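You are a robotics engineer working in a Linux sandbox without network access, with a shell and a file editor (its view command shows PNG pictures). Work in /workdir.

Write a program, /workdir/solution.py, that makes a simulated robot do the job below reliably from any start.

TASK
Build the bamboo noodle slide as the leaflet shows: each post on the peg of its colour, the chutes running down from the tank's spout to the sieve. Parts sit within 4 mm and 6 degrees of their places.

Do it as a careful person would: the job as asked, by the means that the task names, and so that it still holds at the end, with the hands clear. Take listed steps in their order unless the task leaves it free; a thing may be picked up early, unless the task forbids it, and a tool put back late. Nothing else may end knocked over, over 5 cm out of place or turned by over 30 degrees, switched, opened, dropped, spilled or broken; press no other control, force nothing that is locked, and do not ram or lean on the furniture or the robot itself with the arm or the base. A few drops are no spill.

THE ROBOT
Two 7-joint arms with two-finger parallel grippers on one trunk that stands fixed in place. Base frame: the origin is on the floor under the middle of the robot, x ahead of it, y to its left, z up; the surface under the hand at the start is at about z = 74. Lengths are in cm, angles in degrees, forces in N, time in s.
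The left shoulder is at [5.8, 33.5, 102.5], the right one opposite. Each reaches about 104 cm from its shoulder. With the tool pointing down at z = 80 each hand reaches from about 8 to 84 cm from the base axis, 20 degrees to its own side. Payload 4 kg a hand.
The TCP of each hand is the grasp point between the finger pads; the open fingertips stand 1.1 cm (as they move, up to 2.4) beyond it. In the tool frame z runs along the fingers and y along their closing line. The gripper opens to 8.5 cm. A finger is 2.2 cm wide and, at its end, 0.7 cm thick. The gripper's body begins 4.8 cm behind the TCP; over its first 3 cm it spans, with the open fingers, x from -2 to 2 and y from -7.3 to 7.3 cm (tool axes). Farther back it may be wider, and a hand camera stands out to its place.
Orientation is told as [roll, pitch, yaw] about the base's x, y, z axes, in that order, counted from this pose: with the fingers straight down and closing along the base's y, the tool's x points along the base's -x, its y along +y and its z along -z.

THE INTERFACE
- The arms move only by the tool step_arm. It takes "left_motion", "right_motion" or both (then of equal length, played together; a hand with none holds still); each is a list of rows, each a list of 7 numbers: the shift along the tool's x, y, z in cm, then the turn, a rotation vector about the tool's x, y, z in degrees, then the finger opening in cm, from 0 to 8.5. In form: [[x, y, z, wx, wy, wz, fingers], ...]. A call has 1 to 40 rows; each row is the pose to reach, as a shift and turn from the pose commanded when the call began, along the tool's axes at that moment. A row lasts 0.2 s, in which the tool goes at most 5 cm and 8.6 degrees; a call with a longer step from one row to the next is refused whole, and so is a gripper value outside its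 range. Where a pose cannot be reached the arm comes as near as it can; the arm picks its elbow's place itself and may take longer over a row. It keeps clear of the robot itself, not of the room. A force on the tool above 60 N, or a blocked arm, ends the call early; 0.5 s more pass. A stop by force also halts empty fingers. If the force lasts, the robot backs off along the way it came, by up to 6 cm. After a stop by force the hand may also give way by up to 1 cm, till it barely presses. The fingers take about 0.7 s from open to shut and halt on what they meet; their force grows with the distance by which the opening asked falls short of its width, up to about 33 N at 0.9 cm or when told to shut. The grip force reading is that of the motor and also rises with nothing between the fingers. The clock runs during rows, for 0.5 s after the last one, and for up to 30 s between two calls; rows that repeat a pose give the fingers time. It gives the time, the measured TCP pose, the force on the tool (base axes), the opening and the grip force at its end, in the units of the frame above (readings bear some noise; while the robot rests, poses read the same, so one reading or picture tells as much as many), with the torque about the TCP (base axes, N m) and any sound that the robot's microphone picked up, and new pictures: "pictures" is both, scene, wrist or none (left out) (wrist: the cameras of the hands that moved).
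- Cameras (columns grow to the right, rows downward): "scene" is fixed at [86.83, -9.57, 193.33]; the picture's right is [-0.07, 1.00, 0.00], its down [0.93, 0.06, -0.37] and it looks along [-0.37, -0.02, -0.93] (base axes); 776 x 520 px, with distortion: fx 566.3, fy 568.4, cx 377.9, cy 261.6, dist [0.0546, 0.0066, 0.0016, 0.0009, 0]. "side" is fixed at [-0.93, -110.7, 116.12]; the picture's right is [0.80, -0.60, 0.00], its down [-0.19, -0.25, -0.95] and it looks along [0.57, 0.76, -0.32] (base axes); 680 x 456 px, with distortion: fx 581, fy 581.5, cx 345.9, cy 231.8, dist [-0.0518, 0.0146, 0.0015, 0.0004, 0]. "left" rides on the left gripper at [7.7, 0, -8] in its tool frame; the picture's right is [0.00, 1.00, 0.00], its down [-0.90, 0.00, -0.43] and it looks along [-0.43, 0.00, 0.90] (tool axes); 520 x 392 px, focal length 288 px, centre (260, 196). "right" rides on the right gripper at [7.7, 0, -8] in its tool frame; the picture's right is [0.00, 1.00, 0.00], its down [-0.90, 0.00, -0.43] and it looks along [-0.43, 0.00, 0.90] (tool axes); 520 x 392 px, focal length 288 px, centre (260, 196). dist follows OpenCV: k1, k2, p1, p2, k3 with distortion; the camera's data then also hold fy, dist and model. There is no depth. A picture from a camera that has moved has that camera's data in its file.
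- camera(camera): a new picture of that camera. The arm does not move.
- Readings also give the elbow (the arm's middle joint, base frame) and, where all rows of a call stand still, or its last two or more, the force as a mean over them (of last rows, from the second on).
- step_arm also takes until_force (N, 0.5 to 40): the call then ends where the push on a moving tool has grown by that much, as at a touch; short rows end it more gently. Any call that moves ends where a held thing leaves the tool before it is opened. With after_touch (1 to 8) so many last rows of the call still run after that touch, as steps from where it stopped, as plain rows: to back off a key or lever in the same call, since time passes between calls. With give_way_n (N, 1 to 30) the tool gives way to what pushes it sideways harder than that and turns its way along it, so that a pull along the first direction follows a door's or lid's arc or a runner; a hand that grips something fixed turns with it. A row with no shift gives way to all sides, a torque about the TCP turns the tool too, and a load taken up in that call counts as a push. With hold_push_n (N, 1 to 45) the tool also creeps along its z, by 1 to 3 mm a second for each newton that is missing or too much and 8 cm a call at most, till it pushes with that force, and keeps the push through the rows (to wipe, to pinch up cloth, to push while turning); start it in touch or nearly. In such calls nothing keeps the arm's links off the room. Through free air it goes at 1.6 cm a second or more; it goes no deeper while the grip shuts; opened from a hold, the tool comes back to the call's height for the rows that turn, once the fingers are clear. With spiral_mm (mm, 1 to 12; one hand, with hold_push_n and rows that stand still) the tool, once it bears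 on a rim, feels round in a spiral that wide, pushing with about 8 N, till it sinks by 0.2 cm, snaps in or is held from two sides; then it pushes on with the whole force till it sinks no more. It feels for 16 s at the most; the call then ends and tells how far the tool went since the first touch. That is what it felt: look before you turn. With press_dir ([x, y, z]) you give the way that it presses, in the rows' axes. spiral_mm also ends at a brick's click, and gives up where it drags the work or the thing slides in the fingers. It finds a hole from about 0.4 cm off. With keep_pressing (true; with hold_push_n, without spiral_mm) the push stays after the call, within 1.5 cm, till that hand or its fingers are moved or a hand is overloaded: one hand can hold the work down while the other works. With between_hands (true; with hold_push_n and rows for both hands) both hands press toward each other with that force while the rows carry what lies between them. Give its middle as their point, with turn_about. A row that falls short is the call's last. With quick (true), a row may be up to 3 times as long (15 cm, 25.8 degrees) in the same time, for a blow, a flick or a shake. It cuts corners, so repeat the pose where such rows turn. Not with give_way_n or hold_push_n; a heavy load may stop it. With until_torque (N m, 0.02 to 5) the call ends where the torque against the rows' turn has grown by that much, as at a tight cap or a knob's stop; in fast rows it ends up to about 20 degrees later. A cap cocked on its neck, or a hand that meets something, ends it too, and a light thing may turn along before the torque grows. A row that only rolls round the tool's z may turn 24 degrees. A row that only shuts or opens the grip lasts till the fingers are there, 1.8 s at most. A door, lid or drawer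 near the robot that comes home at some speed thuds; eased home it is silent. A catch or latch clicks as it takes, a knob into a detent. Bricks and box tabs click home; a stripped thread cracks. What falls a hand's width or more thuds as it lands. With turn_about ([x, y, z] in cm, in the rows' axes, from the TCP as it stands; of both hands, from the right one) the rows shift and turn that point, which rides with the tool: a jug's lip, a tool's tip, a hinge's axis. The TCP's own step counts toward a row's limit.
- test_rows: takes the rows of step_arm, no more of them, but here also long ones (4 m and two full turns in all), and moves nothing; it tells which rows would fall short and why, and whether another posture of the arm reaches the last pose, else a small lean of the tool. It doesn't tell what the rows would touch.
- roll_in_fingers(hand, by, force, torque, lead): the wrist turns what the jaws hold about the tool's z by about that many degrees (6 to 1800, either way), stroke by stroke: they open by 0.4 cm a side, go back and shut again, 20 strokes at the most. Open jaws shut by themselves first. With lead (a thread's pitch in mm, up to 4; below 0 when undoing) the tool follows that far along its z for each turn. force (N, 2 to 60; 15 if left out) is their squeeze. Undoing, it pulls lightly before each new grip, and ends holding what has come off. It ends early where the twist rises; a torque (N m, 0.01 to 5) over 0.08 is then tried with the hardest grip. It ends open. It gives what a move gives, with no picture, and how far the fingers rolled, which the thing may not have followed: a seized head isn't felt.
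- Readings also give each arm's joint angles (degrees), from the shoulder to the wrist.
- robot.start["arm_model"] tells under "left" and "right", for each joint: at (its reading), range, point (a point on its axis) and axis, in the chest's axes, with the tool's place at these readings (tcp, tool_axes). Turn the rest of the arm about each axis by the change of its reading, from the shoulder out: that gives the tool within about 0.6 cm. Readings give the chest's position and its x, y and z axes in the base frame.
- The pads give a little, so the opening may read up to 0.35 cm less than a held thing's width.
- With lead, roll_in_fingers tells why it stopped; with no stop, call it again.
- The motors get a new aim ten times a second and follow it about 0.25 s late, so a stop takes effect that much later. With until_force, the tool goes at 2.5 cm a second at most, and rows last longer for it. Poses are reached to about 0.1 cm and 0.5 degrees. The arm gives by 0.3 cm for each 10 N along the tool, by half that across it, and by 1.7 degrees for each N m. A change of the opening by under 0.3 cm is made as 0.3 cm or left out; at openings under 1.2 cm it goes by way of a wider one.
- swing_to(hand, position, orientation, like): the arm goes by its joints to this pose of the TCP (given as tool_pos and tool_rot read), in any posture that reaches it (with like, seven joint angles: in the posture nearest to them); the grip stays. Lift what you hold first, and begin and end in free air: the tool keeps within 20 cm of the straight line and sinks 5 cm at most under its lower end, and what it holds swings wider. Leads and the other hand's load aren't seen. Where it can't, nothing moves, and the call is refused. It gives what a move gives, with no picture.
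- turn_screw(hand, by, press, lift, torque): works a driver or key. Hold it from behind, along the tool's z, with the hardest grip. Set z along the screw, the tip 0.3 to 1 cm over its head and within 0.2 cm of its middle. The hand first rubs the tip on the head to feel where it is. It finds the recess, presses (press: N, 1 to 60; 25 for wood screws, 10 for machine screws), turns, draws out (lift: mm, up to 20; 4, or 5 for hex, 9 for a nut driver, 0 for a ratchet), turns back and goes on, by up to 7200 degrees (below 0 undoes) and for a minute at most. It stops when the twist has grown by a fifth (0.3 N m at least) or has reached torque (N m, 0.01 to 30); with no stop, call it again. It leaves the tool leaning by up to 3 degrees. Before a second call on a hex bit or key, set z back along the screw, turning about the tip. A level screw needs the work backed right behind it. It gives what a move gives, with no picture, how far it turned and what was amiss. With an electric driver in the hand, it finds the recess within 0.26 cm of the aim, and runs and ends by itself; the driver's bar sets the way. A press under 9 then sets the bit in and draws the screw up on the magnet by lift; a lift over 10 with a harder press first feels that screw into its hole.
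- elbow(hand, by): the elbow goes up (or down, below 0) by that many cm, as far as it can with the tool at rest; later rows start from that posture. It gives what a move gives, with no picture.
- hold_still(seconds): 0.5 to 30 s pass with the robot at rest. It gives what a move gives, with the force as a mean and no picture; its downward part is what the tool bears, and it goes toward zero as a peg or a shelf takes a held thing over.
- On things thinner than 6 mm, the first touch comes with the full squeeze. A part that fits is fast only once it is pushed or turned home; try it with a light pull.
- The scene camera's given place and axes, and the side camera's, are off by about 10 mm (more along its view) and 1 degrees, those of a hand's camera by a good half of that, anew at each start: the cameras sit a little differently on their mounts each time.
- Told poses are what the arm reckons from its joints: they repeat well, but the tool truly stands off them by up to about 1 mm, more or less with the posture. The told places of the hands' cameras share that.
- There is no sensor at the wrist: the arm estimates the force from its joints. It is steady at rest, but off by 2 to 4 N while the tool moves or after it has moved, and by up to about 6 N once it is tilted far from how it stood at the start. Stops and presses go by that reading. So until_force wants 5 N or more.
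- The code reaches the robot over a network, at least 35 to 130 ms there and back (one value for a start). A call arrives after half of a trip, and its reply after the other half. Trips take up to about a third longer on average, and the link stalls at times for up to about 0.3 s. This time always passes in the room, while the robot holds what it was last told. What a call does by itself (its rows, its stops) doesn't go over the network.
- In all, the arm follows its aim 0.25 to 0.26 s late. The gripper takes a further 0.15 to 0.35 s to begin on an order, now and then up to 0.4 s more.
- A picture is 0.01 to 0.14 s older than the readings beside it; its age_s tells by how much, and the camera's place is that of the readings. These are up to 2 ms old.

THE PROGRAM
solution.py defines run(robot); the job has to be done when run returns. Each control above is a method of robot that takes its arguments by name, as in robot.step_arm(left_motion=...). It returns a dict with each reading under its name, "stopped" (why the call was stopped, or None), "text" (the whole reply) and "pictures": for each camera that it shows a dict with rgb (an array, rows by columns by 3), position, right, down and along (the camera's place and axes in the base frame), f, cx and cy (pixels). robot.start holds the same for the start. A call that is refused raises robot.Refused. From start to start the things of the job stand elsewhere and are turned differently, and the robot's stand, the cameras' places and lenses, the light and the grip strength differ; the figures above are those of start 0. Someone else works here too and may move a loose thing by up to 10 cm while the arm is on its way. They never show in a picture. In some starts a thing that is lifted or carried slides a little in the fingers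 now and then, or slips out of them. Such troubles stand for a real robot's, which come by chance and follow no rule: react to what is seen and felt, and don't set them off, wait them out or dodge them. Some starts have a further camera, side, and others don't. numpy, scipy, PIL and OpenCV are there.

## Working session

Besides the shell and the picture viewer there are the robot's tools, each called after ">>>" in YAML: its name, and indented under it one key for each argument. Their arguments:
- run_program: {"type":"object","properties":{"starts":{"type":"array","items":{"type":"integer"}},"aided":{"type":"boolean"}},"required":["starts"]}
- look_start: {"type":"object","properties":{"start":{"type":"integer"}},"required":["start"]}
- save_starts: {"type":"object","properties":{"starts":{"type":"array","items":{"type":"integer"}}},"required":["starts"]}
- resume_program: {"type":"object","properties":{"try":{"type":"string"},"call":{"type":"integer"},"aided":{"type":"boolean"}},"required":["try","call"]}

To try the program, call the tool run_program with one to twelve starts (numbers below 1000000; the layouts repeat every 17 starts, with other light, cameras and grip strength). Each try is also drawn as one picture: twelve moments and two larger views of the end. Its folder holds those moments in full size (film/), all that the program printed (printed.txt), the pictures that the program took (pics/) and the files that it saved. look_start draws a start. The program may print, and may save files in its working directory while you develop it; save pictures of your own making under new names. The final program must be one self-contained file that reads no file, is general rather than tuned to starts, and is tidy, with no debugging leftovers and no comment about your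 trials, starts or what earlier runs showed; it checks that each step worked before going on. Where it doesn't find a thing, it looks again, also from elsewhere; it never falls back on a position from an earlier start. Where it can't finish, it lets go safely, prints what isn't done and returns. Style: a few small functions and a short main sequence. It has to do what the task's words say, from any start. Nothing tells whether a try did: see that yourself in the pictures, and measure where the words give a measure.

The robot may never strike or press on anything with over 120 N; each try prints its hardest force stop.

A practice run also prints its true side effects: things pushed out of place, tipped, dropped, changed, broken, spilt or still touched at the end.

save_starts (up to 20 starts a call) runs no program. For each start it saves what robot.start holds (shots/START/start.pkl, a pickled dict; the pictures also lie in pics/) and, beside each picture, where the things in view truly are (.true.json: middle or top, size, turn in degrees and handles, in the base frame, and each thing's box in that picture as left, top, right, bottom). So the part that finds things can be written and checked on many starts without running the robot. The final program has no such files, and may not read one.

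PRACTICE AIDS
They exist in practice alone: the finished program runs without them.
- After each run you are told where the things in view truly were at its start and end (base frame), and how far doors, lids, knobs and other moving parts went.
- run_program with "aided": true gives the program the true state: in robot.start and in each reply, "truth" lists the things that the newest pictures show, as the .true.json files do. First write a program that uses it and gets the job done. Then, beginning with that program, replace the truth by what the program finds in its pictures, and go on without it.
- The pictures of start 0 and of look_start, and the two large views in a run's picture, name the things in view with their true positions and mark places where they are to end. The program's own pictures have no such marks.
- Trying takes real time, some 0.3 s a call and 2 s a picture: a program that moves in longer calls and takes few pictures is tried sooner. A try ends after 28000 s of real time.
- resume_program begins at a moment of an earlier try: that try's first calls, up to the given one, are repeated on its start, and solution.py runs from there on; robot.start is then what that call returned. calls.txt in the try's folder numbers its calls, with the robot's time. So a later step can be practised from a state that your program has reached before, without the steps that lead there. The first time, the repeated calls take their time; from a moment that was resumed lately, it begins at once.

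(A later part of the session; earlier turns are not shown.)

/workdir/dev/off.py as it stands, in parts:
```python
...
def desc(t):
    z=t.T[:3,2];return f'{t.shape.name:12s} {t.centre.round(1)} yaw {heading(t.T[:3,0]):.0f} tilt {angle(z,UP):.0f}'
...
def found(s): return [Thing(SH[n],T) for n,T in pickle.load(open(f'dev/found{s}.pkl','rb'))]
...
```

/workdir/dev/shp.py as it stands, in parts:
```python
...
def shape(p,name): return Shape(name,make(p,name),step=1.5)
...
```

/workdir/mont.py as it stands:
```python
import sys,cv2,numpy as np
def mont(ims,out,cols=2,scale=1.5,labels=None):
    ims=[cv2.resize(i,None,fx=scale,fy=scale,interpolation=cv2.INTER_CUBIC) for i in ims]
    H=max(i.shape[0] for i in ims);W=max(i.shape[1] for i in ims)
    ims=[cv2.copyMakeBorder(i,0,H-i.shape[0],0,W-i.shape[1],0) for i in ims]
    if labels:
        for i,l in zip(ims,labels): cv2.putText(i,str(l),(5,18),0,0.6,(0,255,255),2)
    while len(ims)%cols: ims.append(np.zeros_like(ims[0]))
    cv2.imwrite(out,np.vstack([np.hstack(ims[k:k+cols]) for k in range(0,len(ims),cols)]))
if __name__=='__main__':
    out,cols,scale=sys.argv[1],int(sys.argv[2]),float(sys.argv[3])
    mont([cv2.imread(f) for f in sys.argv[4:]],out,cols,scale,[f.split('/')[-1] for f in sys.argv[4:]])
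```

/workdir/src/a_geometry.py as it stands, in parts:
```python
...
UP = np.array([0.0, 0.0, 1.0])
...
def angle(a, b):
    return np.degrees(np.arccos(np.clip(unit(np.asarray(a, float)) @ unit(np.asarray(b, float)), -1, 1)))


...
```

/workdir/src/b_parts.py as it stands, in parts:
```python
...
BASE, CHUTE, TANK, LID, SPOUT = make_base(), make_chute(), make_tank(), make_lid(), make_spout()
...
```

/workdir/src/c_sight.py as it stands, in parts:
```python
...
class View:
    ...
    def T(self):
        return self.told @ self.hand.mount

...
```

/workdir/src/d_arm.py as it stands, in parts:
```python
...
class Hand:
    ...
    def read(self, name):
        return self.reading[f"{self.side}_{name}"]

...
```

```bash
cd /workdir; cat src/h_task.py; cat dev/tail.py dev/mk.sh dev/ed.py dev/res.py
```

```text
# ---------------------------------------------------------------- handling

TOUCH, PRESS = 6, 12
SLIPS = [shift(z=down) @ turn(y=swivel) for down in (0, 1.2) for swivel in (0, -18, 18)]
HOPS = [(0, 0), (0, 0), *[(0.22, yaw) for yaw in (0, 180, 60, 240, 120, 300)]]


def pick(bench, plan, step):
    """Takes hold of a loose thing, after a last look at it, draws it out of the step's place if need be, and lifts it."""
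    hand, thing, grip = plan.hand, plan.thing, plan.grip
    make_way(bench, hand)
    travel(bench, hand, plan.pick @ shift(z=-BACK), grip.opening)
    view, others = hand.look(), bench.things(thing)
    guesses = [thing.T @ other @ inv(thing.T) for other in (SAME, *thing.shape.lookalikes)]
    change, match = track([thing], [view], others, (0.2, 0.2, 0.05, 1, 1, 1.5), (0.7, 0.7, 0.2, 4, 4, 6), guesses)
    seen = settled(thing.after(change), others)
    snap("measure", view, [seen], others, round(match, 2), gap(thing.T, seen.T))  # DEV
    grasp, thing.T = seen.T @ inv(thing.T) @ plan.pick, seen.T
    if match < THERE:
        bench.lose(thing)
    recheck(bench, [view], bench.loose)
    if bench.lost or norm(grasp[:3, 3] - plan.pick[:3, 3]) > 0.8 or norm(turn_of(inv(grasp) @ plan.pick)) > 15:
        raise Trouble("things have moved")
    stop = hand.play(np.array([grasp @ shift(z=z) for z in np.linspace(-BACK, 0, 10)]), until_force=8)
    if not stop:
        hand.set_fingers(max(grip.width - 1.2, 0))
    note("grasp", stop, hand.read("gripper_width"), grip.width, hand.read("grip_force"), gap(hand.pose, grasp))  # DEV
    hand.grip = grip
    if stop or not hand.holds:
        let_go(hand)
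        bench.lose(thing)
        raise Trouble(f"the fingers missed the {thing.shape.name}")
    bench.remove(thing)
    hand.load = Thing(thing.shape, inv(hand.pose) @ thing.T)
    stuck = norm(thing.centre - moved(bench.goal(step), step.shape.centre)) < 2
    if (stuck and hand.go(shift(*-2 * bench.way(step)) @ hand.pose, 0.6)) or hand.go(shift(z=LIFT) @ hand.pose, 1.5):
        raise Trouble(f"the {thing.shape.name} did not lift")


def let_go(hand):
    """Opens the fingers a little and draws them back."""
    hand.set_fingers(hand.grip.opening)
    hand.load = None
    hand.go(hand.pose @ shift(z=-BACK), 1.2)


def measure_load(bench, hand, view):
    """Corrects how the load lies in the fingers, in which it may have slid or swivelled."""
    guesses = [hand.pose @ slip @ inv(hand.pose) for slip in SLIPS]
    roll = 5 if hand.load.shape is CHUTE else 0.4
    change, match = track([hand.carried], [view], bench.things(), (0.1, 0.15, 0.08, roll, 1.2, 0.6),
                          (0.6, 0.15, 0.6, 4, 8, 2), guesses, hand.pose)
    thing = hand.carried.after(change)
    snap("load", view, [thing], bench.things(), round(match, 2), gap(SAME, inv(hand.pose) @ thing.T @ inv(hand.load.T)), hand.read("gripper_width"))  # DEV
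    if match < GONE or not hand.holds:
        raise Trouble(f"the {thing.shape.name} is not in the fingers as it should be")
    hand.load.T = inv(hand.pose) @ thing.T


def measure_site(bench, step, view):
    """Corrects the base with all that is built on it, and then each part that is to carry the step's part."""
    site, load = [bench.base, *bench.built.values()], view.hand.carried
    axes = shift(*bench.goal(step)[:3, 3])
    change, match = track(site, [view], bench.things(*site) + [load], FLAT * 0.2, FLAT * 1.2, axes=axes)
    snap("site", view, [Thing(t.shape, change @ t.T) for t in site], bench.things(*site) + [load], round(match, 2), gap(axes, change @ axes))  # DEV
    if match < THERE:
        bench.lost.append(bench.base)
        raise Trouble("the base is not where it was")
    bench.move_base(change)
    for thing in [bench.built[k] for k in dict(step.anchors)]:
        others = bench.things(thing) + [load]
        fitted, match = refit(thing, [view], others, FLAT * (0.1, 0.1, 1, 1, 1, 2), thing.T)
        snap("support", view, [fitted], others, round(match, 2), gap(thing.T, fitted.T))  # DEV
        if match > THERE:
            thing.T = fitted.T
        elif match < GONE and shows([view], thing, others):
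            bench.lose(thing)
            raise Trouble(f"the {thing.shape.name} is not where it was")


def placement(bench, hand, goal):
    """The tool pose that has the load at a goal, with little turning from where the tool is."""
    poses = goal @ hand.load.shape.spins @ inv(hand.load.T)
    turning = np.array([abs(course_of(hand.side, T)[5] - hand.course[5]) for T in poses]) / 300
    pose = bench.room().cheapest(hand.side, poses, strain(hand.side, poses) + turning, hand.grip)[1]
    if pose is None:
        raise Trouble(f"the {hand.load.shape.name} cannot be placed in this grip")
    return pose


def peek(bench, hand, step, above):
    """A pose at or beside the one given, from which the load doesn't hide the parts that are to carry it."""
    def shown(T):
        eye, ahead = moved(T, CAMERA), moved(inv(T), marks) - CAMERA
        blockers = [Thing(hand.load.shape, T @ hand.load.T), Thing(gripper_of(hand.grip.width), T)]
        inside = np.abs(np.degrees(np.arctan2(-ahead[:, 0], ahead[:, 2])) - CAMERA_SLANT) < 32
        return np.mean(inside & (cast(blockers, eye, unit(marks - eye))[0] > norm(marks - eye, axis=1)))

    if not step.anchors:
        return above
    marks = np.array([moved(bench.built[k].T, point) + (x, y, 0.3)
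                      for k, point in step.anchors for x in (-1.2, 1.2) for y in (-1.2, 1.2)])
    room, boxes = bench.room(), gripper_boxes(hand.grip.width, hand.grip.width)
    poses = [shift(*turn(z=yaw)[:3, 0] * far) @ above for far in (2.5, 4.5, 6.5, 8) for yaw in range(0, 360, 30)]
    poses = [T for T in poses if slack(hand.side, T) > 6 and min(room.gaps(hand.side, T, boxes, hand.load)) > 1.3]
    return max([above, *poses], key=lambda T: shown(T) - 0.02 * norm(T[:3, 3] - above[:3, 3]))


def lower_home(hand, place, depth):
    """Lowers the load till it bears, and presses if it catches; tells whether it went all the way."""
    def short():
        return hand.pose[2, 3] - place[2, 3]

    stop = hand.go(shift(z=-0.5) @ place, 0.4, until_force=TOUCH)
    note("touch", bool(stop), round(short(), 2), hand.read("contact_force"), gap(place, hand.pose))  # DEV
    if 0.15 < short() < depth - 0.25:
        hand.play([hand.pose] * 4, hold_push_n=PRESS, press_dir=(-UP @ hand.pose[:3, :3]).tolist())
        note("press", round(short(), 2), hand.read("contact_force"), gap(place, hand.pose))  # DEV
    return short() < 0.3 and hand.holds


def length_in_boss(view, spout, way):
    """How much of the spout's leading end the boss hides; copper is a much stronger colour than cane."""
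    axis = spout.T[:3, 2] * np.sign(spout.T[:3, 2] @ way)
    spots = view.project(spout.centre + 0.55 * UP + np.arange(2.4, 0.3, -0.05)[:, None] * axis)[0]
    rgb = cv2.remap(view.rgb, spots[None].astype("f4"), None, cv2.INTER_LINEAR)[0]
    strength = 1 - rgb.min(1) / (rgb.max(1) + 1)
    return 0.2 + 0.05 * np.sum(strength > np.median(strength[-8:]) + 0.2)


def slide_home(hand, place, way, depth):
    """Slides the spout in; it starts a little high, as the boss rises when the tank gives way before it."""
    for beyond, rise in ((0.1, 0.1), (0.6, 0), (0.9, -0.1)):
        hand.go(shift(*beyond * way + rise * UP) @ place, 0.3, until_force=TOUCH)
        view = hand.look()
        inside = length_in_boss(view, hand.carried, way)
        snap("slide", view, [hand.carried], [], beyond, round(inside, 2), hand.read("contact_force"), gap(place, hand.pose))  # DEV
        if inside > depth - 0.25:
            return not hand.go(shift(*0.1 * way) @ place, 0.3) and hand.holds
        if inside < 0.35:
            break
    return False


def insert(bench, hand, step, hop):
    """Measures the load and its place and tries once to bring it home, off the aim by a hop (length and heading)."""
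    way = bench.way(step)
    hover = shift(*-way * (step.depth + 1.2))
    travel(bench, hand, peek(bench, hand, step, shift(z=1.2) @ hover @ placement(bench, hand, bench.goal(step))))
    view = hand.look()
    measure_load(bench, hand, view)
    measure_site(bench, step, view)
    aside = hop[0] * turn(*way * hop[1])[:3, :3] @ bench.base.T[:3, 1]
    place = shift(*aside) @ hand.pose_for(bench.goal(step))
    travel(bench, hand, hover @ place)
    if slide_home(hand, place, way, step.depth) if step.shape is SPOUT else lower_home(hand, place, step.depth):
        return True
    note("MISS", hop)  # DEV
    hand.go(hover @ place, 0.6)
    return False


def mount(bench, hand, index):
    """Puts the load in its place, lets go and checks that it sits there."""
    step = STEPS[index]
    if not any(insert(bench, hand, step, hop) for hop in HOPS):
        raise Trouble(f"the {step.shape.name} does not go home")
    thing = Thing(step.shape, hand.pose_for(bench.goal(step)) @ hand.load.T)
    let_go(hand)
    view = hand.look()
    change, match = track([thing], [view], bench.things(), FLAT * (0.12, 0.12, 1, 1, 1, 1), (0.5, 0.5, 0.5, 4, 4, 3))
    seen = thing.after(change)
    snap("placed", view, [seen], bench.things(), round(match, 2), gap(thing.T, seen.T))  # DEV
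    if match > THERE:
        bench.add(seen)
    else:
        bench.lose(thing)
    if index not in bench.built:
        raise Trouble(f"the {step.shape.name} did not stay in its place")


def set_down(bench, hand, spot):
    """Stands the load on a free spot."""
    travel(bench, hand, shift(z=2.5) @ placement(bench, hand, spot))
    measure_load(bench, hand, hand.look())
    place = hand.pose_for(spot)
    if hand.go(shift(z=1) @ place):
        raise Trouble(f"the {hand.load.shape.name} was stopped on its way")
    hand.go(shift(z=-0.8) @ place, 0.4, until_force=TOUCH)
    bench.add(hand.carried)
    let_go(hand)


def put_away(bench, hand):
    """Sets the load down on the first free spot that its grip allows, upright or lying."""
    shape, room = hand.load.shape, bench.room()
    for rest in shape.rests:
        for spot in free_spots(shape, rest, room, bench.area)[:200]:
            poses = spot @ shape.spins @ inv(hand.load.T)
            if room.cheapest(hand.side, poses, strain(hand.side, poses), hand.grip, 12)[1] is not None:
                return set_down(bench, hand, spot)
    raise Trouble(f"there is no room to set the {shape.name} down")


# ---------------------------------------------------------------- the job

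ATTEMPTS = 8


def plan_detour(bench, thing, goal, whim):
    """A move to a free spot from which the thing can go on to its goal, if it has one."""
    room, best = bench.room(thing), (NO_PLAN, None)
    for spot in free_spots(thing.shape, thing.shape.rests[0], bench.room(), bench.area)[:120:5]:
        first = plan_move(bench.hands, thing, spot, room, whim, firm=False, bound=best[0].cost)
        if first.hand and goal is not None:
            onward = plan_move(bench.hands, Thing(thing.shape, spot), goal, room, whim, bound=best[0].cost - first.cost)
            first = first._replace(cost=first.cost + onward.cost)
        if first.cost < best[0].cost:
            best = first._replace(cost=first.cost - 1), spot
    return best


def next_move(bench, step, whim):
    """What to move next for a step, and the spot to set it down on if it can't go straight to its place."""
    goal, things = bench.goal(step), [thing for thing in bench.loose if thing.shape is step.shape]
    if not things:
        raise Trouble(f"no {step.shape.name} is to be seen")
    plan = min((plan_move(bench.hands, thing, goal, bench.room(thing), whim) for thing in things),
               key=lambda plan: plan.cost)
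    if plan.hand:
        return plan, None
    plan, spot = min((plan_detour(bench, thing, goal, whim) for thing in things), key=lambda pair: pair[0].cost)
    if plan.hand:
        return plan, spot
    places = [thing.centre for thing in things] + [goal[:3, 3]]
    neighbours = sorted((thing for thing in bench.loose if thing not in things),
                        key=lambda thing: cKDTree(thing.skin).query(places)[0].min())
    for thing in neighbours[:3]:
        plan, spot = plan_detour(bench, thing, None, whim)
        if plan.hand:
            return plan, spot
    raise Trouble(f"the {step.shape.name} cannot be reached")


def empty_hands(bench):
    """Sets down what is still held after some trouble; a load that is gone counts as lost below the hand."""
    for hand in bench.hands:
        if hand.load and hand.holds:
            put_away(bench, hand)
        elif hand.load:
            bench.lose(Thing(hand.load.shape, shift(*hand.carried.centre[:2], TABLE_TOP) @ hand.load.shape.rests[0]))
            hand.load = None


def advance(bench, attempt):
    """Makes one move toward the first step of the leaflet that isn't done; later attempts vary the grip."""
    if bench.area is None:
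        survey(bench, scatter=attempt)
    empty_hands(bench)
    look_for_missing(bench)
    checkpoint(bench, bench.to_do()[0] if bench.to_do() else 18)  # DEV
    for index in bench.to_do()[:1]:
        plan, spot = next_move(bench, STEPS[index], lambda count: bench.random.uniform(0, attempt, count))
        note("plan", index, plan.hand.side, round(plan.cost, 1), desc(plan.thing), course_of(plan.hand.side, plan.pick), course_of(plan.hand.side, plan.place), spot is not None)  # DEV
        pick(bench, plan, STEPS[index])
        if spot is None:
            mount(bench, plan.hand, index)
        else:
            set_down(bench, plan.hand, spot)


def inspect(bench):
    """Looks at the finished slide from all round; parts that are not in their places are no longer built."""
    views = look_around(bench, bench.base.centre + 8 * UP, 4, bench.hands, height=32)
    recheck(bench, views, bench.built.values())
    for index, thing in list(bench.built.items()):
        others = bench.things(thing)
        change, match = track([thing], views, others, FLAT * 0.15, (0.5, 0.5, 0.5, 4, 4, 3))
        note("inspect", index, round(match, 2), gap(bench.base.T @ STEPS[index].T, change @ thing.T)[:3], desc(thing.after(change)))  # DEV
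        if match > THERE and not sits_at(thing.after(change), bench.base.T @ STEPS[index].T):
            bench.remove(thing)
            bench.loose.append(thing.after(change))


def build(bench, refused):
    """Works through the leaflet, and tries each step again when something goes wrong."""
    attempts = Counter()
    while bench.to_do():
        index = bench.to_do()[0]
        if attempts[index] == ATTEMPTS:
            raise Trouble(f"the {STEPS[index].shape.name} could not be put in its place")
        try:
            advance(bench, attempts[index])
            if not bench.to_do():
                inspect(bench)
        except (Trouble, refused) as trouble:
            note("TROUBLE", index, trouble)  # DEV
            print(f"Trying again: {trouble}.")
        attempts[index] += 1


def withdraw(bench, refused):
    """Sets down whatever is held and takes both hands away."""
    for action in (empty_hands, *(partial(park, hand=hand) for hand in bench.hands)):
        try:
            action(bench)
        except (Trouble, refused) as trouble:
            print(f"While withdrawing: {trouble}.")


def run(robot):
    bench = Bench(robot)
    try:
        build(bench, robot.Refused)
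    except (Trouble, robot.Refused) as trouble:
        print(f"Stopped: {trouble}.")
    withdraw(bench, robot.Refused)
    left = ", ".join(STEPS[index].shape.name for index in bench.to_do())
    print(f"Not in place: {left}." if left else "The slide is built.")


import pickle, time, traceback, os
np.set_printoptions(precision=2, suppress=True, linewidth=250)
LOG = dict(f=None, n=0, t=0, calls=0, truth=None, snaps=[])
SH = {x.name: x for x in [BASE, LEAFLET, *KIT, *TRAYS]}
def note(*a):
    if LOG['f'] is None: LOG['f'] = open('log.txt', 'w')
    a = [np.round(np.array(x, float), 2) if isinstance(x, (list, np.ndarray)) else x for x in a]
    print(f"[{LOG['calls']} {LOG['t']:.0f}s]", *[str(x).replace('\n', ' ') for x in a], file=LOG['f'], flush=True)
def desc(t):
    return f'{t.shape.name} {t.centre.round(2)} yaw {heading(t.T[:3,0]):.1f} tilt {angle(t.T[:3,2],UP):.1f}'
def gap(A, B):
    return np.r_[B[:3, 3] - A[:3, 3], turn_of(B @ inv(A))].round(2)
def truth_near(t):
    tr = LOG['truth']; tr = tr['things'] if isinstance(tr, dict) else tr
    if not tr: return ''
    b = min(tr, key=lambda x: norm(np.array(x['centre']) - t.centre))
    return f"true {b['centre']} {b['yaw']} {b['tilt']}" if norm(np.array(b['centre']) - t.centre) < 3 else ''
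def snap(name, v, things, others, *a):
    LOG['n'] += 1
    note(name, f"#{LOG['n']}", *a, desc(things[0]), truth_near(things[0]))
    LOG['snaps'].append(dict(n=LOG['n'], name=name, png=cv2.imencode('.png', v.raw)[1] if not LOG['snaps'] or LOG.get('v') is not v else None, told=v.told, mount=v.hand.mount, grey=v.hand.grey,
        side=v.hand.side, pose=v.gripper.T, width=v.hand.read('gripper_width'), things=[(t.shape.name, t.T) for t in things], others=[(t.shape.name, t.T) for t in others], truth=LOG['truth']))
    LOG['v'] = v
class Proxy:
    def __init__(s, r): s.r = r; s.start = r.start; s.Refused = r.Refused; s.f = open('replies.txt', 'w')
    def __getattr__(s, name):
        def call(**k):
            LOG['calls'] += 1
            o = getattr(s.r, name)(**k)
            LOG['t'] = o.get('time_s', LOG['t'])
            if name == 'camera': LOG['truth'] = o.get('truth')
            print(LOG['calls'], name, {a: (len(b), np.round(b[-1], 2).tolist()) if a.endswith('motion') else b for a, b in k.items()}, o['text'].replace('\n', ' | ')[:1500] if name != 'camera' else '', file=s.f, flush=True)
            if LOG['calls'] > MAXCALLS: raise SystemExit
            return o
        return call
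MAXCALLS = 900
RESUME = None
def dump(t): return None if t is None else (t.shape.name, t.T)
def undump(d): return None if d is None else Thing(SH[d[0]], d[1])
real_survey = survey
STATES = {}
def checkpoint(bench, index):
    if RESUME and len(RESUME) > 2 and index > RESUME[2]: raise SystemExit
    if index in STATES: return
    STATES[index] = dict(call=LOG['calls'], base=dump(bench.base), area=bench.area, fixtures=list(map(dump, bench.fixtures)), loose=list(map(dump, bench.loose)),
        built={k: dump(t) for k, t in bench.built.items()}, hands=[(h.mount, h.grey, h.opening) for h in bench.hands])
    pickle.dump(STATES, open('states.pkl', 'wb'))
    note('STEP', index)
def survey(bench, scatter):
    if not RESUME: return real_survey(bench, scatter)
    d = RESUME[0]; LOG['calls'] = d['call']
    bench.base, bench.area, bench.fixtures, bench.loose = undump(d['base']), d['area'], list(map(undump, d['fixtures'])), list(map(undump, d['loose']))
    bench.built = {k: undump(t) for k, t in d['built'].items()}
    for h, (h.mount, h.grey, h.opening) in ((h, x) for h, x in zip(bench.hands, d['hands'])): pass
real_run = run
def run(robot):
    t = time.process_time()
    try: real_run(Proxy(robot))
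    except BaseException: note('CRASH', traceback.format_exc()); print(traceback.format_exc()[-600:])
    note('cpu', time.process_time() - t)
    pickle.dump(LOG['snaps'], open('snaps.pkl', 'wb'))
cd /workdir; if [ "$1" = final ]; then cat src/*.py | grep -v '# DEV$' > solution.py; else cat src/*.py dev/tail.py > solution.py; fi; python -c "import solution"; wc -l solution.py
A,B,C,D,E,F,G,H=['src/'+n for n in 'a_geometry.py b_parts.py c_sight.py d_arm.py e_bench.py f_plan.py g_look.py h_task.py'.split()]
def sub(f,a,b):
    s=open(f).read(); assert s.count(a)==1,(f,a,s.count(a)); open(f,'w').write(s.replace(a,b))
def swap(f,start,end,new):
    s=open(f).read(); a=s.index(start); b=s.index(end,a+1) if end else len(s); open(f,'w').write(s[:a]+new+s[b:])
"""python dev/res.py RUN STEP [LAST] : builds a solution.py that resumes at a step; prints the call number"""
import sys,pickle,glob,os,base64
os.system('sh dev/mk.sh')
d=pickle.load(open(glob.glob(f'runs/{sys.argv[1]}*/states.pkl')[0],'rb'))[int(sys.argv[2])]
open('solution.py','a').write(f"\nimport base64\nRESUME=(pickle.loads(base64.b64decode({base64.b64encode(pickle.dumps(d))!r})),{','.join(sys.argv[2:])})\n")
if os.path.exists('dev/extra.py'): open('solution.py','a').write(open('dev/extra.py').read())
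print('call',d['call'])
```

```bash
cd /workdir; ls runs; grep -n "inspect\|TROUBLE" runs/015_start1/log.txt | cut -c1-220; echo; grep -n "inspect\|TROUBLE" runs/015_start5/log.txt | cut -c1-220; echo; grep -n "TROUBLE\|plan\|STEP" runs/015_start2/log.txt | tail -30 | cut -c1-250
```

```text
002_start0
003_start0
004_start0
005_start0
005_start10
005_start2
005_start6
006_start0
007_start0
007_start1
007_start2
007_start3
007_start4
007_start5
007_start6
007_start7
007_start8
008_start10
008_start11
008_start12
008_start13
008_start14
008_start15
008_start16
008_start9
009_start0
010_start0
011_start0
011_start1
012_start1
012_start2
012_start3
012_start4
012_start5
012_start6
013_start3
014_start3
015_start1
015_start2
015_start4
015_start5
258:[270 583s] inspect 0 0.42 [0.17 0.27 0.48] tub [ 42.79 -15.42  78.13] yaw -179.3 tilt 4.7
259:[270 583s] inspect 1 0.67 [ 0.12  0.03 -0.  ] cup [ 51.19 -20.96  77.88] yaw -179.2 tilt 0.0
260:[270 583s] inspect 2 0.68 [0.11 0.04 0.  ] cup [ 50.29 -28.77  77.88] yaw 135.8 tilt 0.0
261:[270 583s] inspect 3 0.74 [0.04 0.32 0.12] sieve [ 42.83 -15.38  79.06] yaw -179.2 tilt 0.1
262:[270 583s] inspect 4 0.22 [ 0.07 -0.02 -0.  ] red post [ 41.61 -34.05  78.1 ] yaw 165.8 tilt 0.0
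263:[270 583s] inspect 5 0.25 [ 0.07 -0.   -0.  ] red post [ 41.46 -23.03  78.1 ] yaw -179.2 tilt 0.0
264:[270 583s] inspect 6 0.41 [ 0.12 -0.   -0.  ] yellow post [ 57.19 -35.23  80.  ] yaw -179.2 tilt 0.0
265:[270 583s] inspect 7 0.31 [ 0.04 -0.01 -0.  ] yellow post [ 46.11 -35.4   80.  ] yaw -179.2 tilt 0.0
266:[270 583s] inspect 8 0.64 [0.09 0.02 0.  ] chute [ 41.56 -28.59  82.07] yaw 91.1 tilt 0.0
267:[270 583s] inspect 9 0.73 [0.08 0.07 0.  ] chute [ 51.72 -35.23  85.87] yaw -179.0 tilt 0.0
268:[270 583s] inspect 10 0.37 [ 0.14 -0.01 -0.  ] blue post [ 58.8 -19.7  81.9] yaw -179.2 tilt 0.0
269:[270 583s] inspect 11 0.34 [ 0.1   0.05 -0.  ] blue post [ 58.92 -30.63  81.9 ] yaw 45.8 tilt 0.0
270:[270 583s] inspect 12 0.4 [ 0.11 -0.06 -0.13] white post [ 61.25 -12.45  83.47] yaw -179.1 tilt 0.4
271:[270 583s] inspect 13 0.45 [ 0.12 -0.01  0.  ] white post [ 56.08 -12.52  83.6 ] yaw 165.8 tilt 0.0
272:[270 583s] inspect 14 0.72 [0.12 0.   0.  ] chute [ 58.85 -25.11  89.67] yaw -89.4 tilt 0.0
273:[270 583s] inspect 15 0.56 [0.04 0.01 0.  ] tank [ 58.61 -13.28  94.6 ] yaw -88.8 tilt 0.0
274:[270 583s] inspect 16 0.66 [ 0.09 -0.03 -0.  ] lid [ 58.65 -12.5   99.29] yaw -179.2 tilt 0.0
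275:[270 583s] inspect 17 0.53 [ 0.05 -0.13 -0.  ] spout [ 58.68 -18.21  94.02] yaw -20.4 tilt 90.0
276:[270 583s] TROUBLE 0 the tub cannot be reached
277:[270 583s] TROUBLE 0 the tub cannot be reached
278:[270 583s] TROUBLE 0 the tub cannot be reached
279:[270 583s] TROUBLE 0 the tub cannot be reached
280:[270 583s] TROUBLE 0 the tub cannot be reached
281:[270 583s] TROUBLE 0 the tub cannot be reached
282:[270 583s] TROUBLE 0 the tub cannot be reached

254:[263 579s] TROUBLE 17 the spout did not stay in its place
271:[288 630s] inspect 0 0.38 [-0.09  0.05 -0.47] tub [ 41.39 -14.07  77.18] yaw 179.7 tilt 1.5
272:[288 630s] inspect 1 0.62 [0.07 0.04 0.  ] cup [ 49.7  -19.49  77.88] yaw 164.7 tilt 0.0
273:[288 630s] inspect 2 0.64 [ 0.04  0.07 -0.  ] cup [ 48.62 -27.26  77.87] yaw 179.7 tilt 0.0
274:[288 630s] inspect 3 0.68 [-0.02  0.09  0.  ] sieve [ 41.43 -13.99  78.95] yaw 179.7 tilt 0.0
275:[288 630s] inspect 4 0.23 [ 0.06  0.01 -0.  ] red post [ 39.9  -32.37  78.1 ] yaw 104.7 tilt 0.0
276:[288 630s] inspect 5 0.19 [ 0.    0.02 -0.  ] red post [ 39.9  -21.36  78.1 ] yaw 179.7 tilt 0.0
277:[288 630s] inspect 6 0.28 [ 0.1   0.01 -0.  ] yellow post [ 55.44 -33.87  80.  ] yaw 179.7 tilt 0.0
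278:[288 630s] inspect 7 0.32 [ 0.05  0.03 -0.  ] yellow post [ 44.39 -33.79  80.  ] yaw 179.7 tilt 0.0
279:[288 630s] inspect 8 0.64 [0.08 0.04 0.  ] chute [ 39.95 -26.91  82.07] yaw 89.3 tilt 0.0
280:[288 630s] inspect 9 0.61 [0.   0.05 0.  ] chute [ 49.92 -33.8   85.87] yaw 179.8 tilt 0.0
281:[288 630s] inspect 10 0.4 [0.03 0.01 0.  ] blue post [ 57.27 -18.36  81.9 ] yaw 179.7 tilt 0.0
282:[288 630s] inspect 11 0.36 [ 0.05  0.01 -0.  ] blue post [ 57.23 -29.37  81.9 ] yaw 44.7 tilt 0.0
283:[288 630s] inspect 12 0.4 [-0.12  0.01  0.13] white post [ 59.85 -11.19  83.73] yaw 179.6 tilt 0.6
284:[288 630s] inspect 13 0.45 [0.05 0.01 0.  ] white post [ 54.73 -11.14  83.6 ] yaw 164.7 tilt 0.0
285:[288 630s] inspect 14 0.66 [0.08 0.04 0.  ] chute [ 57.28 -23.76  89.67] yaw -90.4 tilt 0.0
286:[288 630s] inspect 15 0.54 [ 0.1   0.01 -0.  ] tank [ 57.37 -11.98  94.6 ] yaw -90.7 tilt 0.0
287:[288 630s] inspect 16 0.63 [ 0.11  0.04 -0.  ] lid [ 57.39 -11.12  99.29] yaw 89.7 tilt 0.0
288:[288 630s] inspect 17 0.47 [ 0.12  0.01 -0.  ] spout [ 57.36 -16.76  94.02] yaw -0.5 tilt 90.0
289:[288 630s] TROUBLE 0 the tub cannot be reached
290:[288 630s] TROUBLE 0 the tub cannot be reached
291:[288 630s] TROUBLE 0 the tub cannot be reached
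292:[288 630s] TROUBLE 0 the tub cannot be reached
293:[288 630s] TROUBLE 0 the tub cannot be reached
294:[288 630s] TROUBLE 0 the tub cannot be reached
295:[288 630s] TROUBLE 0 the tub cannot be reached

87:[90 229s] STEP 4
88:[90 229s] plan 4 left 2.1 red post [65.09 33.09 76.5 ] yaw -179.8 tilt 0.0 [ 65.09  33.09  77.32   0.    -0.   180.17] [ 32.85 -17.4   78.92  -0.    -0.     0.3 ] False
99:[103 260s] STEP 5
100:[103 260s] plan 5 left 3.4 red post [45.9  13.01 77.3 ] yaw -180.0 tilt 0.0 [ 45.9   13.01  79.02  -0.     0.   240.01] [32.66 -6.57 79.82 -0.   -0.   90.39] False
110:[115 283s] STEP 6
111:[115 283s] plan 6 right 0.0 yellow post [45.89 19.19 79.2 ] yaw 180.0 tilt 0.0 [ 45.89  19.19  81.52  -0.     0.   240.  ] [ 48.24 -18.97  82.32  -0.    -0.   270.06] False
122:[128 315s] STEP 7
123:[128 315s] plan 7 right 0.4 yellow post [23.82 23.29 78.4 ] yaw -180.0 tilt 0.0 [ 24.    23.29  80.69  -0.01  15.   180.03] [ 37.48 -18.88  82.29  -3.98  14.46 195.38] False
133:[140 338s] STEP 8
134:[140 338s] plan 8 right 3.1 chute [ 49.03 -41.31  77.27] yaw 83.3 tilt 0.0 [ 49.22 -39.65  79.65  -0.    -0.    83.27] [ 32.8  -10.34  84.45  -0.    -0.    90.26] False
146:[152 363s] STEP 9
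147:[152 363s] plan 9 right 0.1 chute [ 42.26 -40.54  77.27] yaw 83.3 tilt 0.0 [ 42.45 -38.88  79.65   0.    -0.    83.26] [ 41.3  -18.86  88.25  -0.    -0.   180.58] False
159:[164 387s] STEP 10
160:[164 387s] plan 10 left 0.0 blue post [52.69 25.43 81.1 ] yaw 180.0 tilt 0.0 [ 52.69  25.43  85.32   0.     0.   135.  ] [ 50.09  -3.21  86.12  -0.    -0.   135.49] False
171:[177 413s] STEP 11
172:[177 413s] plan 11 left 0.4 blue post [45.87 25.4  81.1 ] yaw -180.0 tilt 0.0 [ 45.82  25.22  85.29  14.49  -3.88 255.01] [ 50.06 -14.2   86.09 -15.    -0.09  90.33] False
182:[190 444s] STEP 12
183:[190 444s] plan 12 left 0.0 white post [52.67 31.65 82.8 ] yaw 179.9 tilt 0.0 [ 52.67  31.65  88.72   0.     0.   179.95] [ 52.6    3.88  89.52  -0.    -0.   135.43] False
193:[202 466s] STEP 13
194:[202 466s] plan 13 left 0.0 white post [45.87 31.6  82.8 ] yaw -180.0 tilt 0.0 [ 45.87  31.6   88.72   0.     0.   180.01] [47.36  3.75 89.52 -0.   -0.   30.34] False
204:[214 487s] STEP 14
205:[214 487s] plan 14 right 5.1 spout [50.01 12.37 75.37] yaw -163.0 tilt 90.0 [ 50.01  12.37  77.2   -0.01   0.04 196.99] [ 36.5  13.   77.2  -0.    0.  270. ] True
212:[226 523s] plan 14 right -0.6 spout [36.49 12.95 75.37] yaw 90.0 tilt 90.0 [ 38.3   12.94  77.62   0.22  15.   180.07] [ 36.3   21.    77.62  -0.    15.   180.  ] True
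218:[237 546s] plan 14 left -0.5 spout [34.5  20.99 75.37] yaw 89.6 tilt 90.0 [ 36.31  20.97  77.62   0.41  15.   179.67] [ 38.3   13.    77.62  -0.    15.   180.  ] True
225:[249 577s] plan 14 right -0.6 spout [36.49 12.95 75.37] yaw 90.0 tilt 90.0 [ 38.29  12.95  77.62   0.05  15.   180.05] [ 34.3   21.    77.62  -0.    15.   180.  ] True
232:[261 609s] plan 14 right -0.4 spout [32.54 21.   75.37] yaw -90.0 tilt 90.0 [ 33.74  21.    77.44  -0.1   -0.   180.04] [ 37.7   13.    77.44  -0.     0.   180.  ] True
238:[272 630s] plan 14 right -0.4 spout [36.52 12.99 75.37] yaw 90.1 tilt 90.0 [ 38.32  12.99  77.62  -0.    15.   180.09] [ 46.3  -31.    77.62   0.    15.   180.  ] True
242:[277 642s] TROUBLE 14 the spout cannot be placed in this grip
243:[277 642s] TROUBLE 14 there is no room to set the spout down
244:[277 642s] TROUBLE 14 there is no room to set the spout down
```

```bash
cd /workdir; cat dev/off.py; cat dev/t10.py; cat dev/sv.py; ls dev shots shots/2
```

```text
import pickle,glob,sys,time,os
for f in sorted(glob.glob('src/[a-h]_*.py')): exec(compile(open(f).read(),f,'exec'))
from mont import mont
np.set_printoptions(precision=2,suppress=True,linewidth=170)
class FakeRobot:
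    def __init__(s,st): s.start=st
def load(s):
    L=pickle.load(open(glob.glob(f'runs/00[78]_start{s}/exp.pkl')[0],'rb'))
    H={sd:Hand(FakeRobot(L[0][2]),sd) for sd in SIDES};V=[];truth={}
    for sd,c,o,t in L:
        H[sd].reading=o;V.append(View(H[sd],c))
    for h in H.values(): h.grey=grey_of([v.raw for v in V if v.hand is h])
    return H,V
NAMES={'noodle slide base':BASE,'bamboo chute':CHUTE,'bamboo water tank':TANK,'cane spout':SPOUT,'tank lid':LID,'striped dipping cup':CUP,**{f'{n}-banded bamboo post':POSTS[b] for n,b in(('red',RED),('yellow',YELLOW),('blue',BLUE),('white',WHITE))}}
def truth_of(s):
    import json
    T={}
    for f in glob.glob(f'shots/{s}/pics/*.true.json'):
        for t in json.load(open(f))['things']: T[(t['name'],*t['centre'])]=t
    return list(T.values())
def draw(v,things,Z=2,others=(),base=None):
    im=cv2.resize(v.raw[:,:,::-1] if base is None else base,None,fx=Z,fy=Z,interpolation=cv2.INTER_CUBIC)
    for t in things:
        if v.faces(t):
            l=outline(v,[t],[o for o in [*things,*others] if o is not t])
            for u in v.project(l.points)[0]: cv2.circle(im,tuple(((u+.5)*Z-.5).round().astype(int)),1 if Z>1.5 else 0,(255,0,255),-1)
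    return im[::-1,::-1].copy()
PAL=np.array([(255,0,255),(0,200,0),(150,230,255),(60,140,190),(0,100,255),(0,40,140),(50,60,90),(0,0,255),(0,255,255),(255,0,0),(255,255,255),(130,130,130),(0,0,0)],'u1')
def paints(v): return PAL[v.odds[:13].argmax(0)][::-1,::-1].copy()
def loadcal(s):
    H,V=load(s);bT,m=pickle.load(open(f'dev/cal{s}.pkl','rb'))
    for k in H:H[k].mount=m[k]
    return H,V,Thing(BASE,bT)
def desc(t):
    z=t.T[:3,2];return f'{t.shape.name:12s} {t.centre.round(1)} yaw {heading(t.T[:3,0]):.0f} tilt {angle(z,UP):.0f}'
SH={x.name:x for x in [BASE,LEAFLET,*KIT,*TRAYS]}
def found(s): return [Thing(SH[n],T) for n,T in pickle.load(open(f'dev/found{s}.pkl','rb'))]
def crop(v,th,others,size=300,R=None,show=True,paint=False):
    u,d=v.project(th.centre);r=(R or th.shape.radius*1.15)*v.focal/d;k=size/2/r
    M=np.array([[-k,0,size/2+k*u[0]],[0,-k,size/2+k*u[1]]])
    im=cv2.warpAffine(PAL[v.odds[:13].argmax(0)] if paint else v.raw[:,:,::-1],M,(size,size),flags=cv2.INTER_NEAREST if paint else cv2.INTER_CUBIC)
    if show:
        for p in v.project(outline(v,[th],others).points)[0]: cv2.circle(im,tuple((M@np.r_[p,1]).round().astype(int)),1,(255,0,255),-1)
    return im
def bestviews(V,th,others,n):
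    return sorted([v for v in V if v.faces(th) and v.inside(v.project(th.centre)[0],25)],key=lambda v:-len(outline(v,[th],others).points))[:n]
exec(open('dev/off.py').read())
for sh in KIT: print(sh.name,len(sh.grips),len(usable_grips(sh)),len(sh.skin),end=' | ')
print()
for s in map(int,sys.argv[1:]):
    H,V,base=loadcal(s);K=found(s);fixed=K[:4];loose=K[4:];built=[];out=[];t0=time.time()
    for st in STEPS:
        goal=base.T@st.T;best=NO_PLAN
        for th in [l for l in loose if l.shape is st.shape]:
            room=Room(fixed+built+[l for l in loose if l is not th])
            p=plan_move(H.values(),th,goal,room,np.zeros,bound=best.cost)
            if p.cost<best.cost:best=p
        if best.hand: 
            out.append(f'{st.shape.name[:3]}:{best.hand.side[0]}{best.cost:.0f}/{angle(best.pick[:3,2],-UP):.0f}');loose.remove(best.thing)
        else: out.append(f'{st.shape.name[:3]}:NONE');loose.remove([l for l in loose if l.shape is st.shape][0])
        built.append(Thing(st.shape,goal))
    print(s,round(time.time()-t0),*out,flush=True)
"""python dev/sv.py RUN n1 n2 ... : overlay snaps"""
import sys
exec(open('dev/off.py').read())
class H_:
    def __init__(s,d): s.mount=d['mount'];s.grey=d['grey'];s.side=d['side'];s.pose=d['pose'];s.w=d['width']
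    def read(s,n): return s.w
def snaps(run):
    S=pickle.load(open(glob.glob(f'runs/{run}*/snaps.pkl')[0],'rb'));png=None
    for d in S:
        if d['png'] is not None: png=d['png']
        d['png']=png
    return {d['n']:d for d in S}
def view_of(d):
    T=d['told'];raw=cv2.imdecode(d['png'],1)
    return View(H_(d),dict(right=T[:3,0],down=T[:3,1],along=T[:3,2],position=T[:3,3],rgb=raw,f=288.3,cx=260,cy=196))
def things_of(l): return [Thing(SH[n],T) for n,T in l]
if __name__=='__main__':
    S=snaps(sys.argv[1]);ims=[]
    for n in map(int,sys.argv[2:]):
        d=S[n];v=view_of(d)
        im=draw(v,things_of(d['things']),Z=1.5 if len(sys.argv)>4 else 2,others=things_of(d['others']))
        cv2.putText(im,f"{n} {d['name']}",(5,22),0,0.7,(0,255,255),2);ims.append(im)
    while len(ims)%2 and len(ims)>1: ims.append(ims[0]*0)
    cv2.imwrite('v/a.png',np.vstack([np.hstack(ims[i:i+2]) for i in range(0,len(ims),2)]))
dev:
all4.sh
cal0.pkl
cal1.pkl
cal10.pkl
cal11.pkl
cal12.pkl
cal13.pkl
cal14.pkl
cal15.pkl
cal16.pkl
cal2.pkl
cal3.pkl
cal4.pkl
cal5.pkl
cal6.pkl
cal7.pkl
cal8.pkl
cal9.pkl
ed.py
extra_spout.py
found0.pkl
found1.pkl
found10.pkl
found11.pkl
found12.pkl
found13.pkl
found14.pkl
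found15.pkl
found16.pkl
found2.pkl
found3.pkl
found4.pkl
found5.pkl
found6.pkl
found7.pkl
found8.pkl
found9.pkl
mk.sh
off.py
ortho.py
pix.pkl
res.py
shp.py
survey0.py
sv.py
t1.py
t10.py
t11.py
t12.py
t2.py
t3.py
t4.py
t5.py
t6.py
t7.py
t8.py
t9.py
tail.py
z.py
z2.py

shots:
0
1
10
11
12
13
14
15
16
2
3
4
5
6
7
8
9

shots/2:
pics
start.pkl
```

```bash
cd /workdir; cat > dev/t13.py <<'EOF'
exec(open('dev/off.py').read())
for s in range(17):
    K=found(s)
    odd=[t for t in K[4:] if min(angle(t.T[:3,:3]@t.shape.rests[0][2,:3],UP),90)>3 and t.shape is not SPOUT]
    print(s,[desc(t) for t in odd])
EOF
python dev/t13.py; ls runs/015_start2 runs/015_start2/film | head -40
```

```text
0 ['tank         [35.6 24.8 78.5] yaw -141 tilt 9', 'cup          [29.1  5.2 76.7] yaw -179 tilt 12']
1 []
2 ['chute        [ 63.2 -46.5  75.7] yaw 72 tilt 79']
3 ['sieve        [ 39.8 -73.   75.7] yaw -180 tilt 6']
4 ['sieve        [ 34.5 -55.8  76.2] yaw 180 tilt 13', 'lid          [28.8 29.1 75.7] yaw -180 tilt 14']
5 ['lid          [30.4  1.7 75.9] yaw -179 tilt 21']
6 ['sieve        [ 32.  -69.2  76.1] yaw 180 tilt 11', 'tank         [39.6 21.8 78.5] yaw -4 tilt 9', 'red post     [33.1 22.4 75.2] yaw 99 tilt 90']
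7 []
8 ['lid          [30.3 -1.4 75.9] yaw -180 tilt 21']
9 []
10 ['chute        [ 55.6 -57.6  77. ] yaw -113 tilt 4', 'cup          [30.6 -6.3 76.8] yaw 179 tilt 17', 'lid          [56.6 -6.7 75.8] yaw -180 tilt 13']
11 ['sieve        [ 38.3 -69.   76. ] yaw -180 tilt 14', 'lid          [29.7  5.9 75.8] yaw -180 tilt 17']
12 ['lid          [35.1  6.7 76.3] yaw -180 tilt 3']
13 ['lid          [37.4 32.  75.6] yaw -180 tilt 12']
14 ['chute        [ 72.7 -67.3  77. ] yaw -16 tilt 4', 'sieve        [ 36.8 -70.2  76.2] yaw 180 tilt 13']
15 []
16 ['sieve        [ 43.  -72.7  76. ] yaw 180 tilt 9', 'tank         [31.6 23.3 78.4] yaw 10 tilt 7']
runs/015_start2:
calls.txt
film
film.png
log.txt
pics
printed.txt
replies.txt
snaps.pkl
solution.py
states.pkl

runs/015_start2/film:
00_0s.png
01_24s.png
02_51s.png
03_73s.png
04_138s.png
05_182s.png
06_227s.png
07_283s.png
08_358s.png
09_421s.png
10_532s.png
11_658s.png
```

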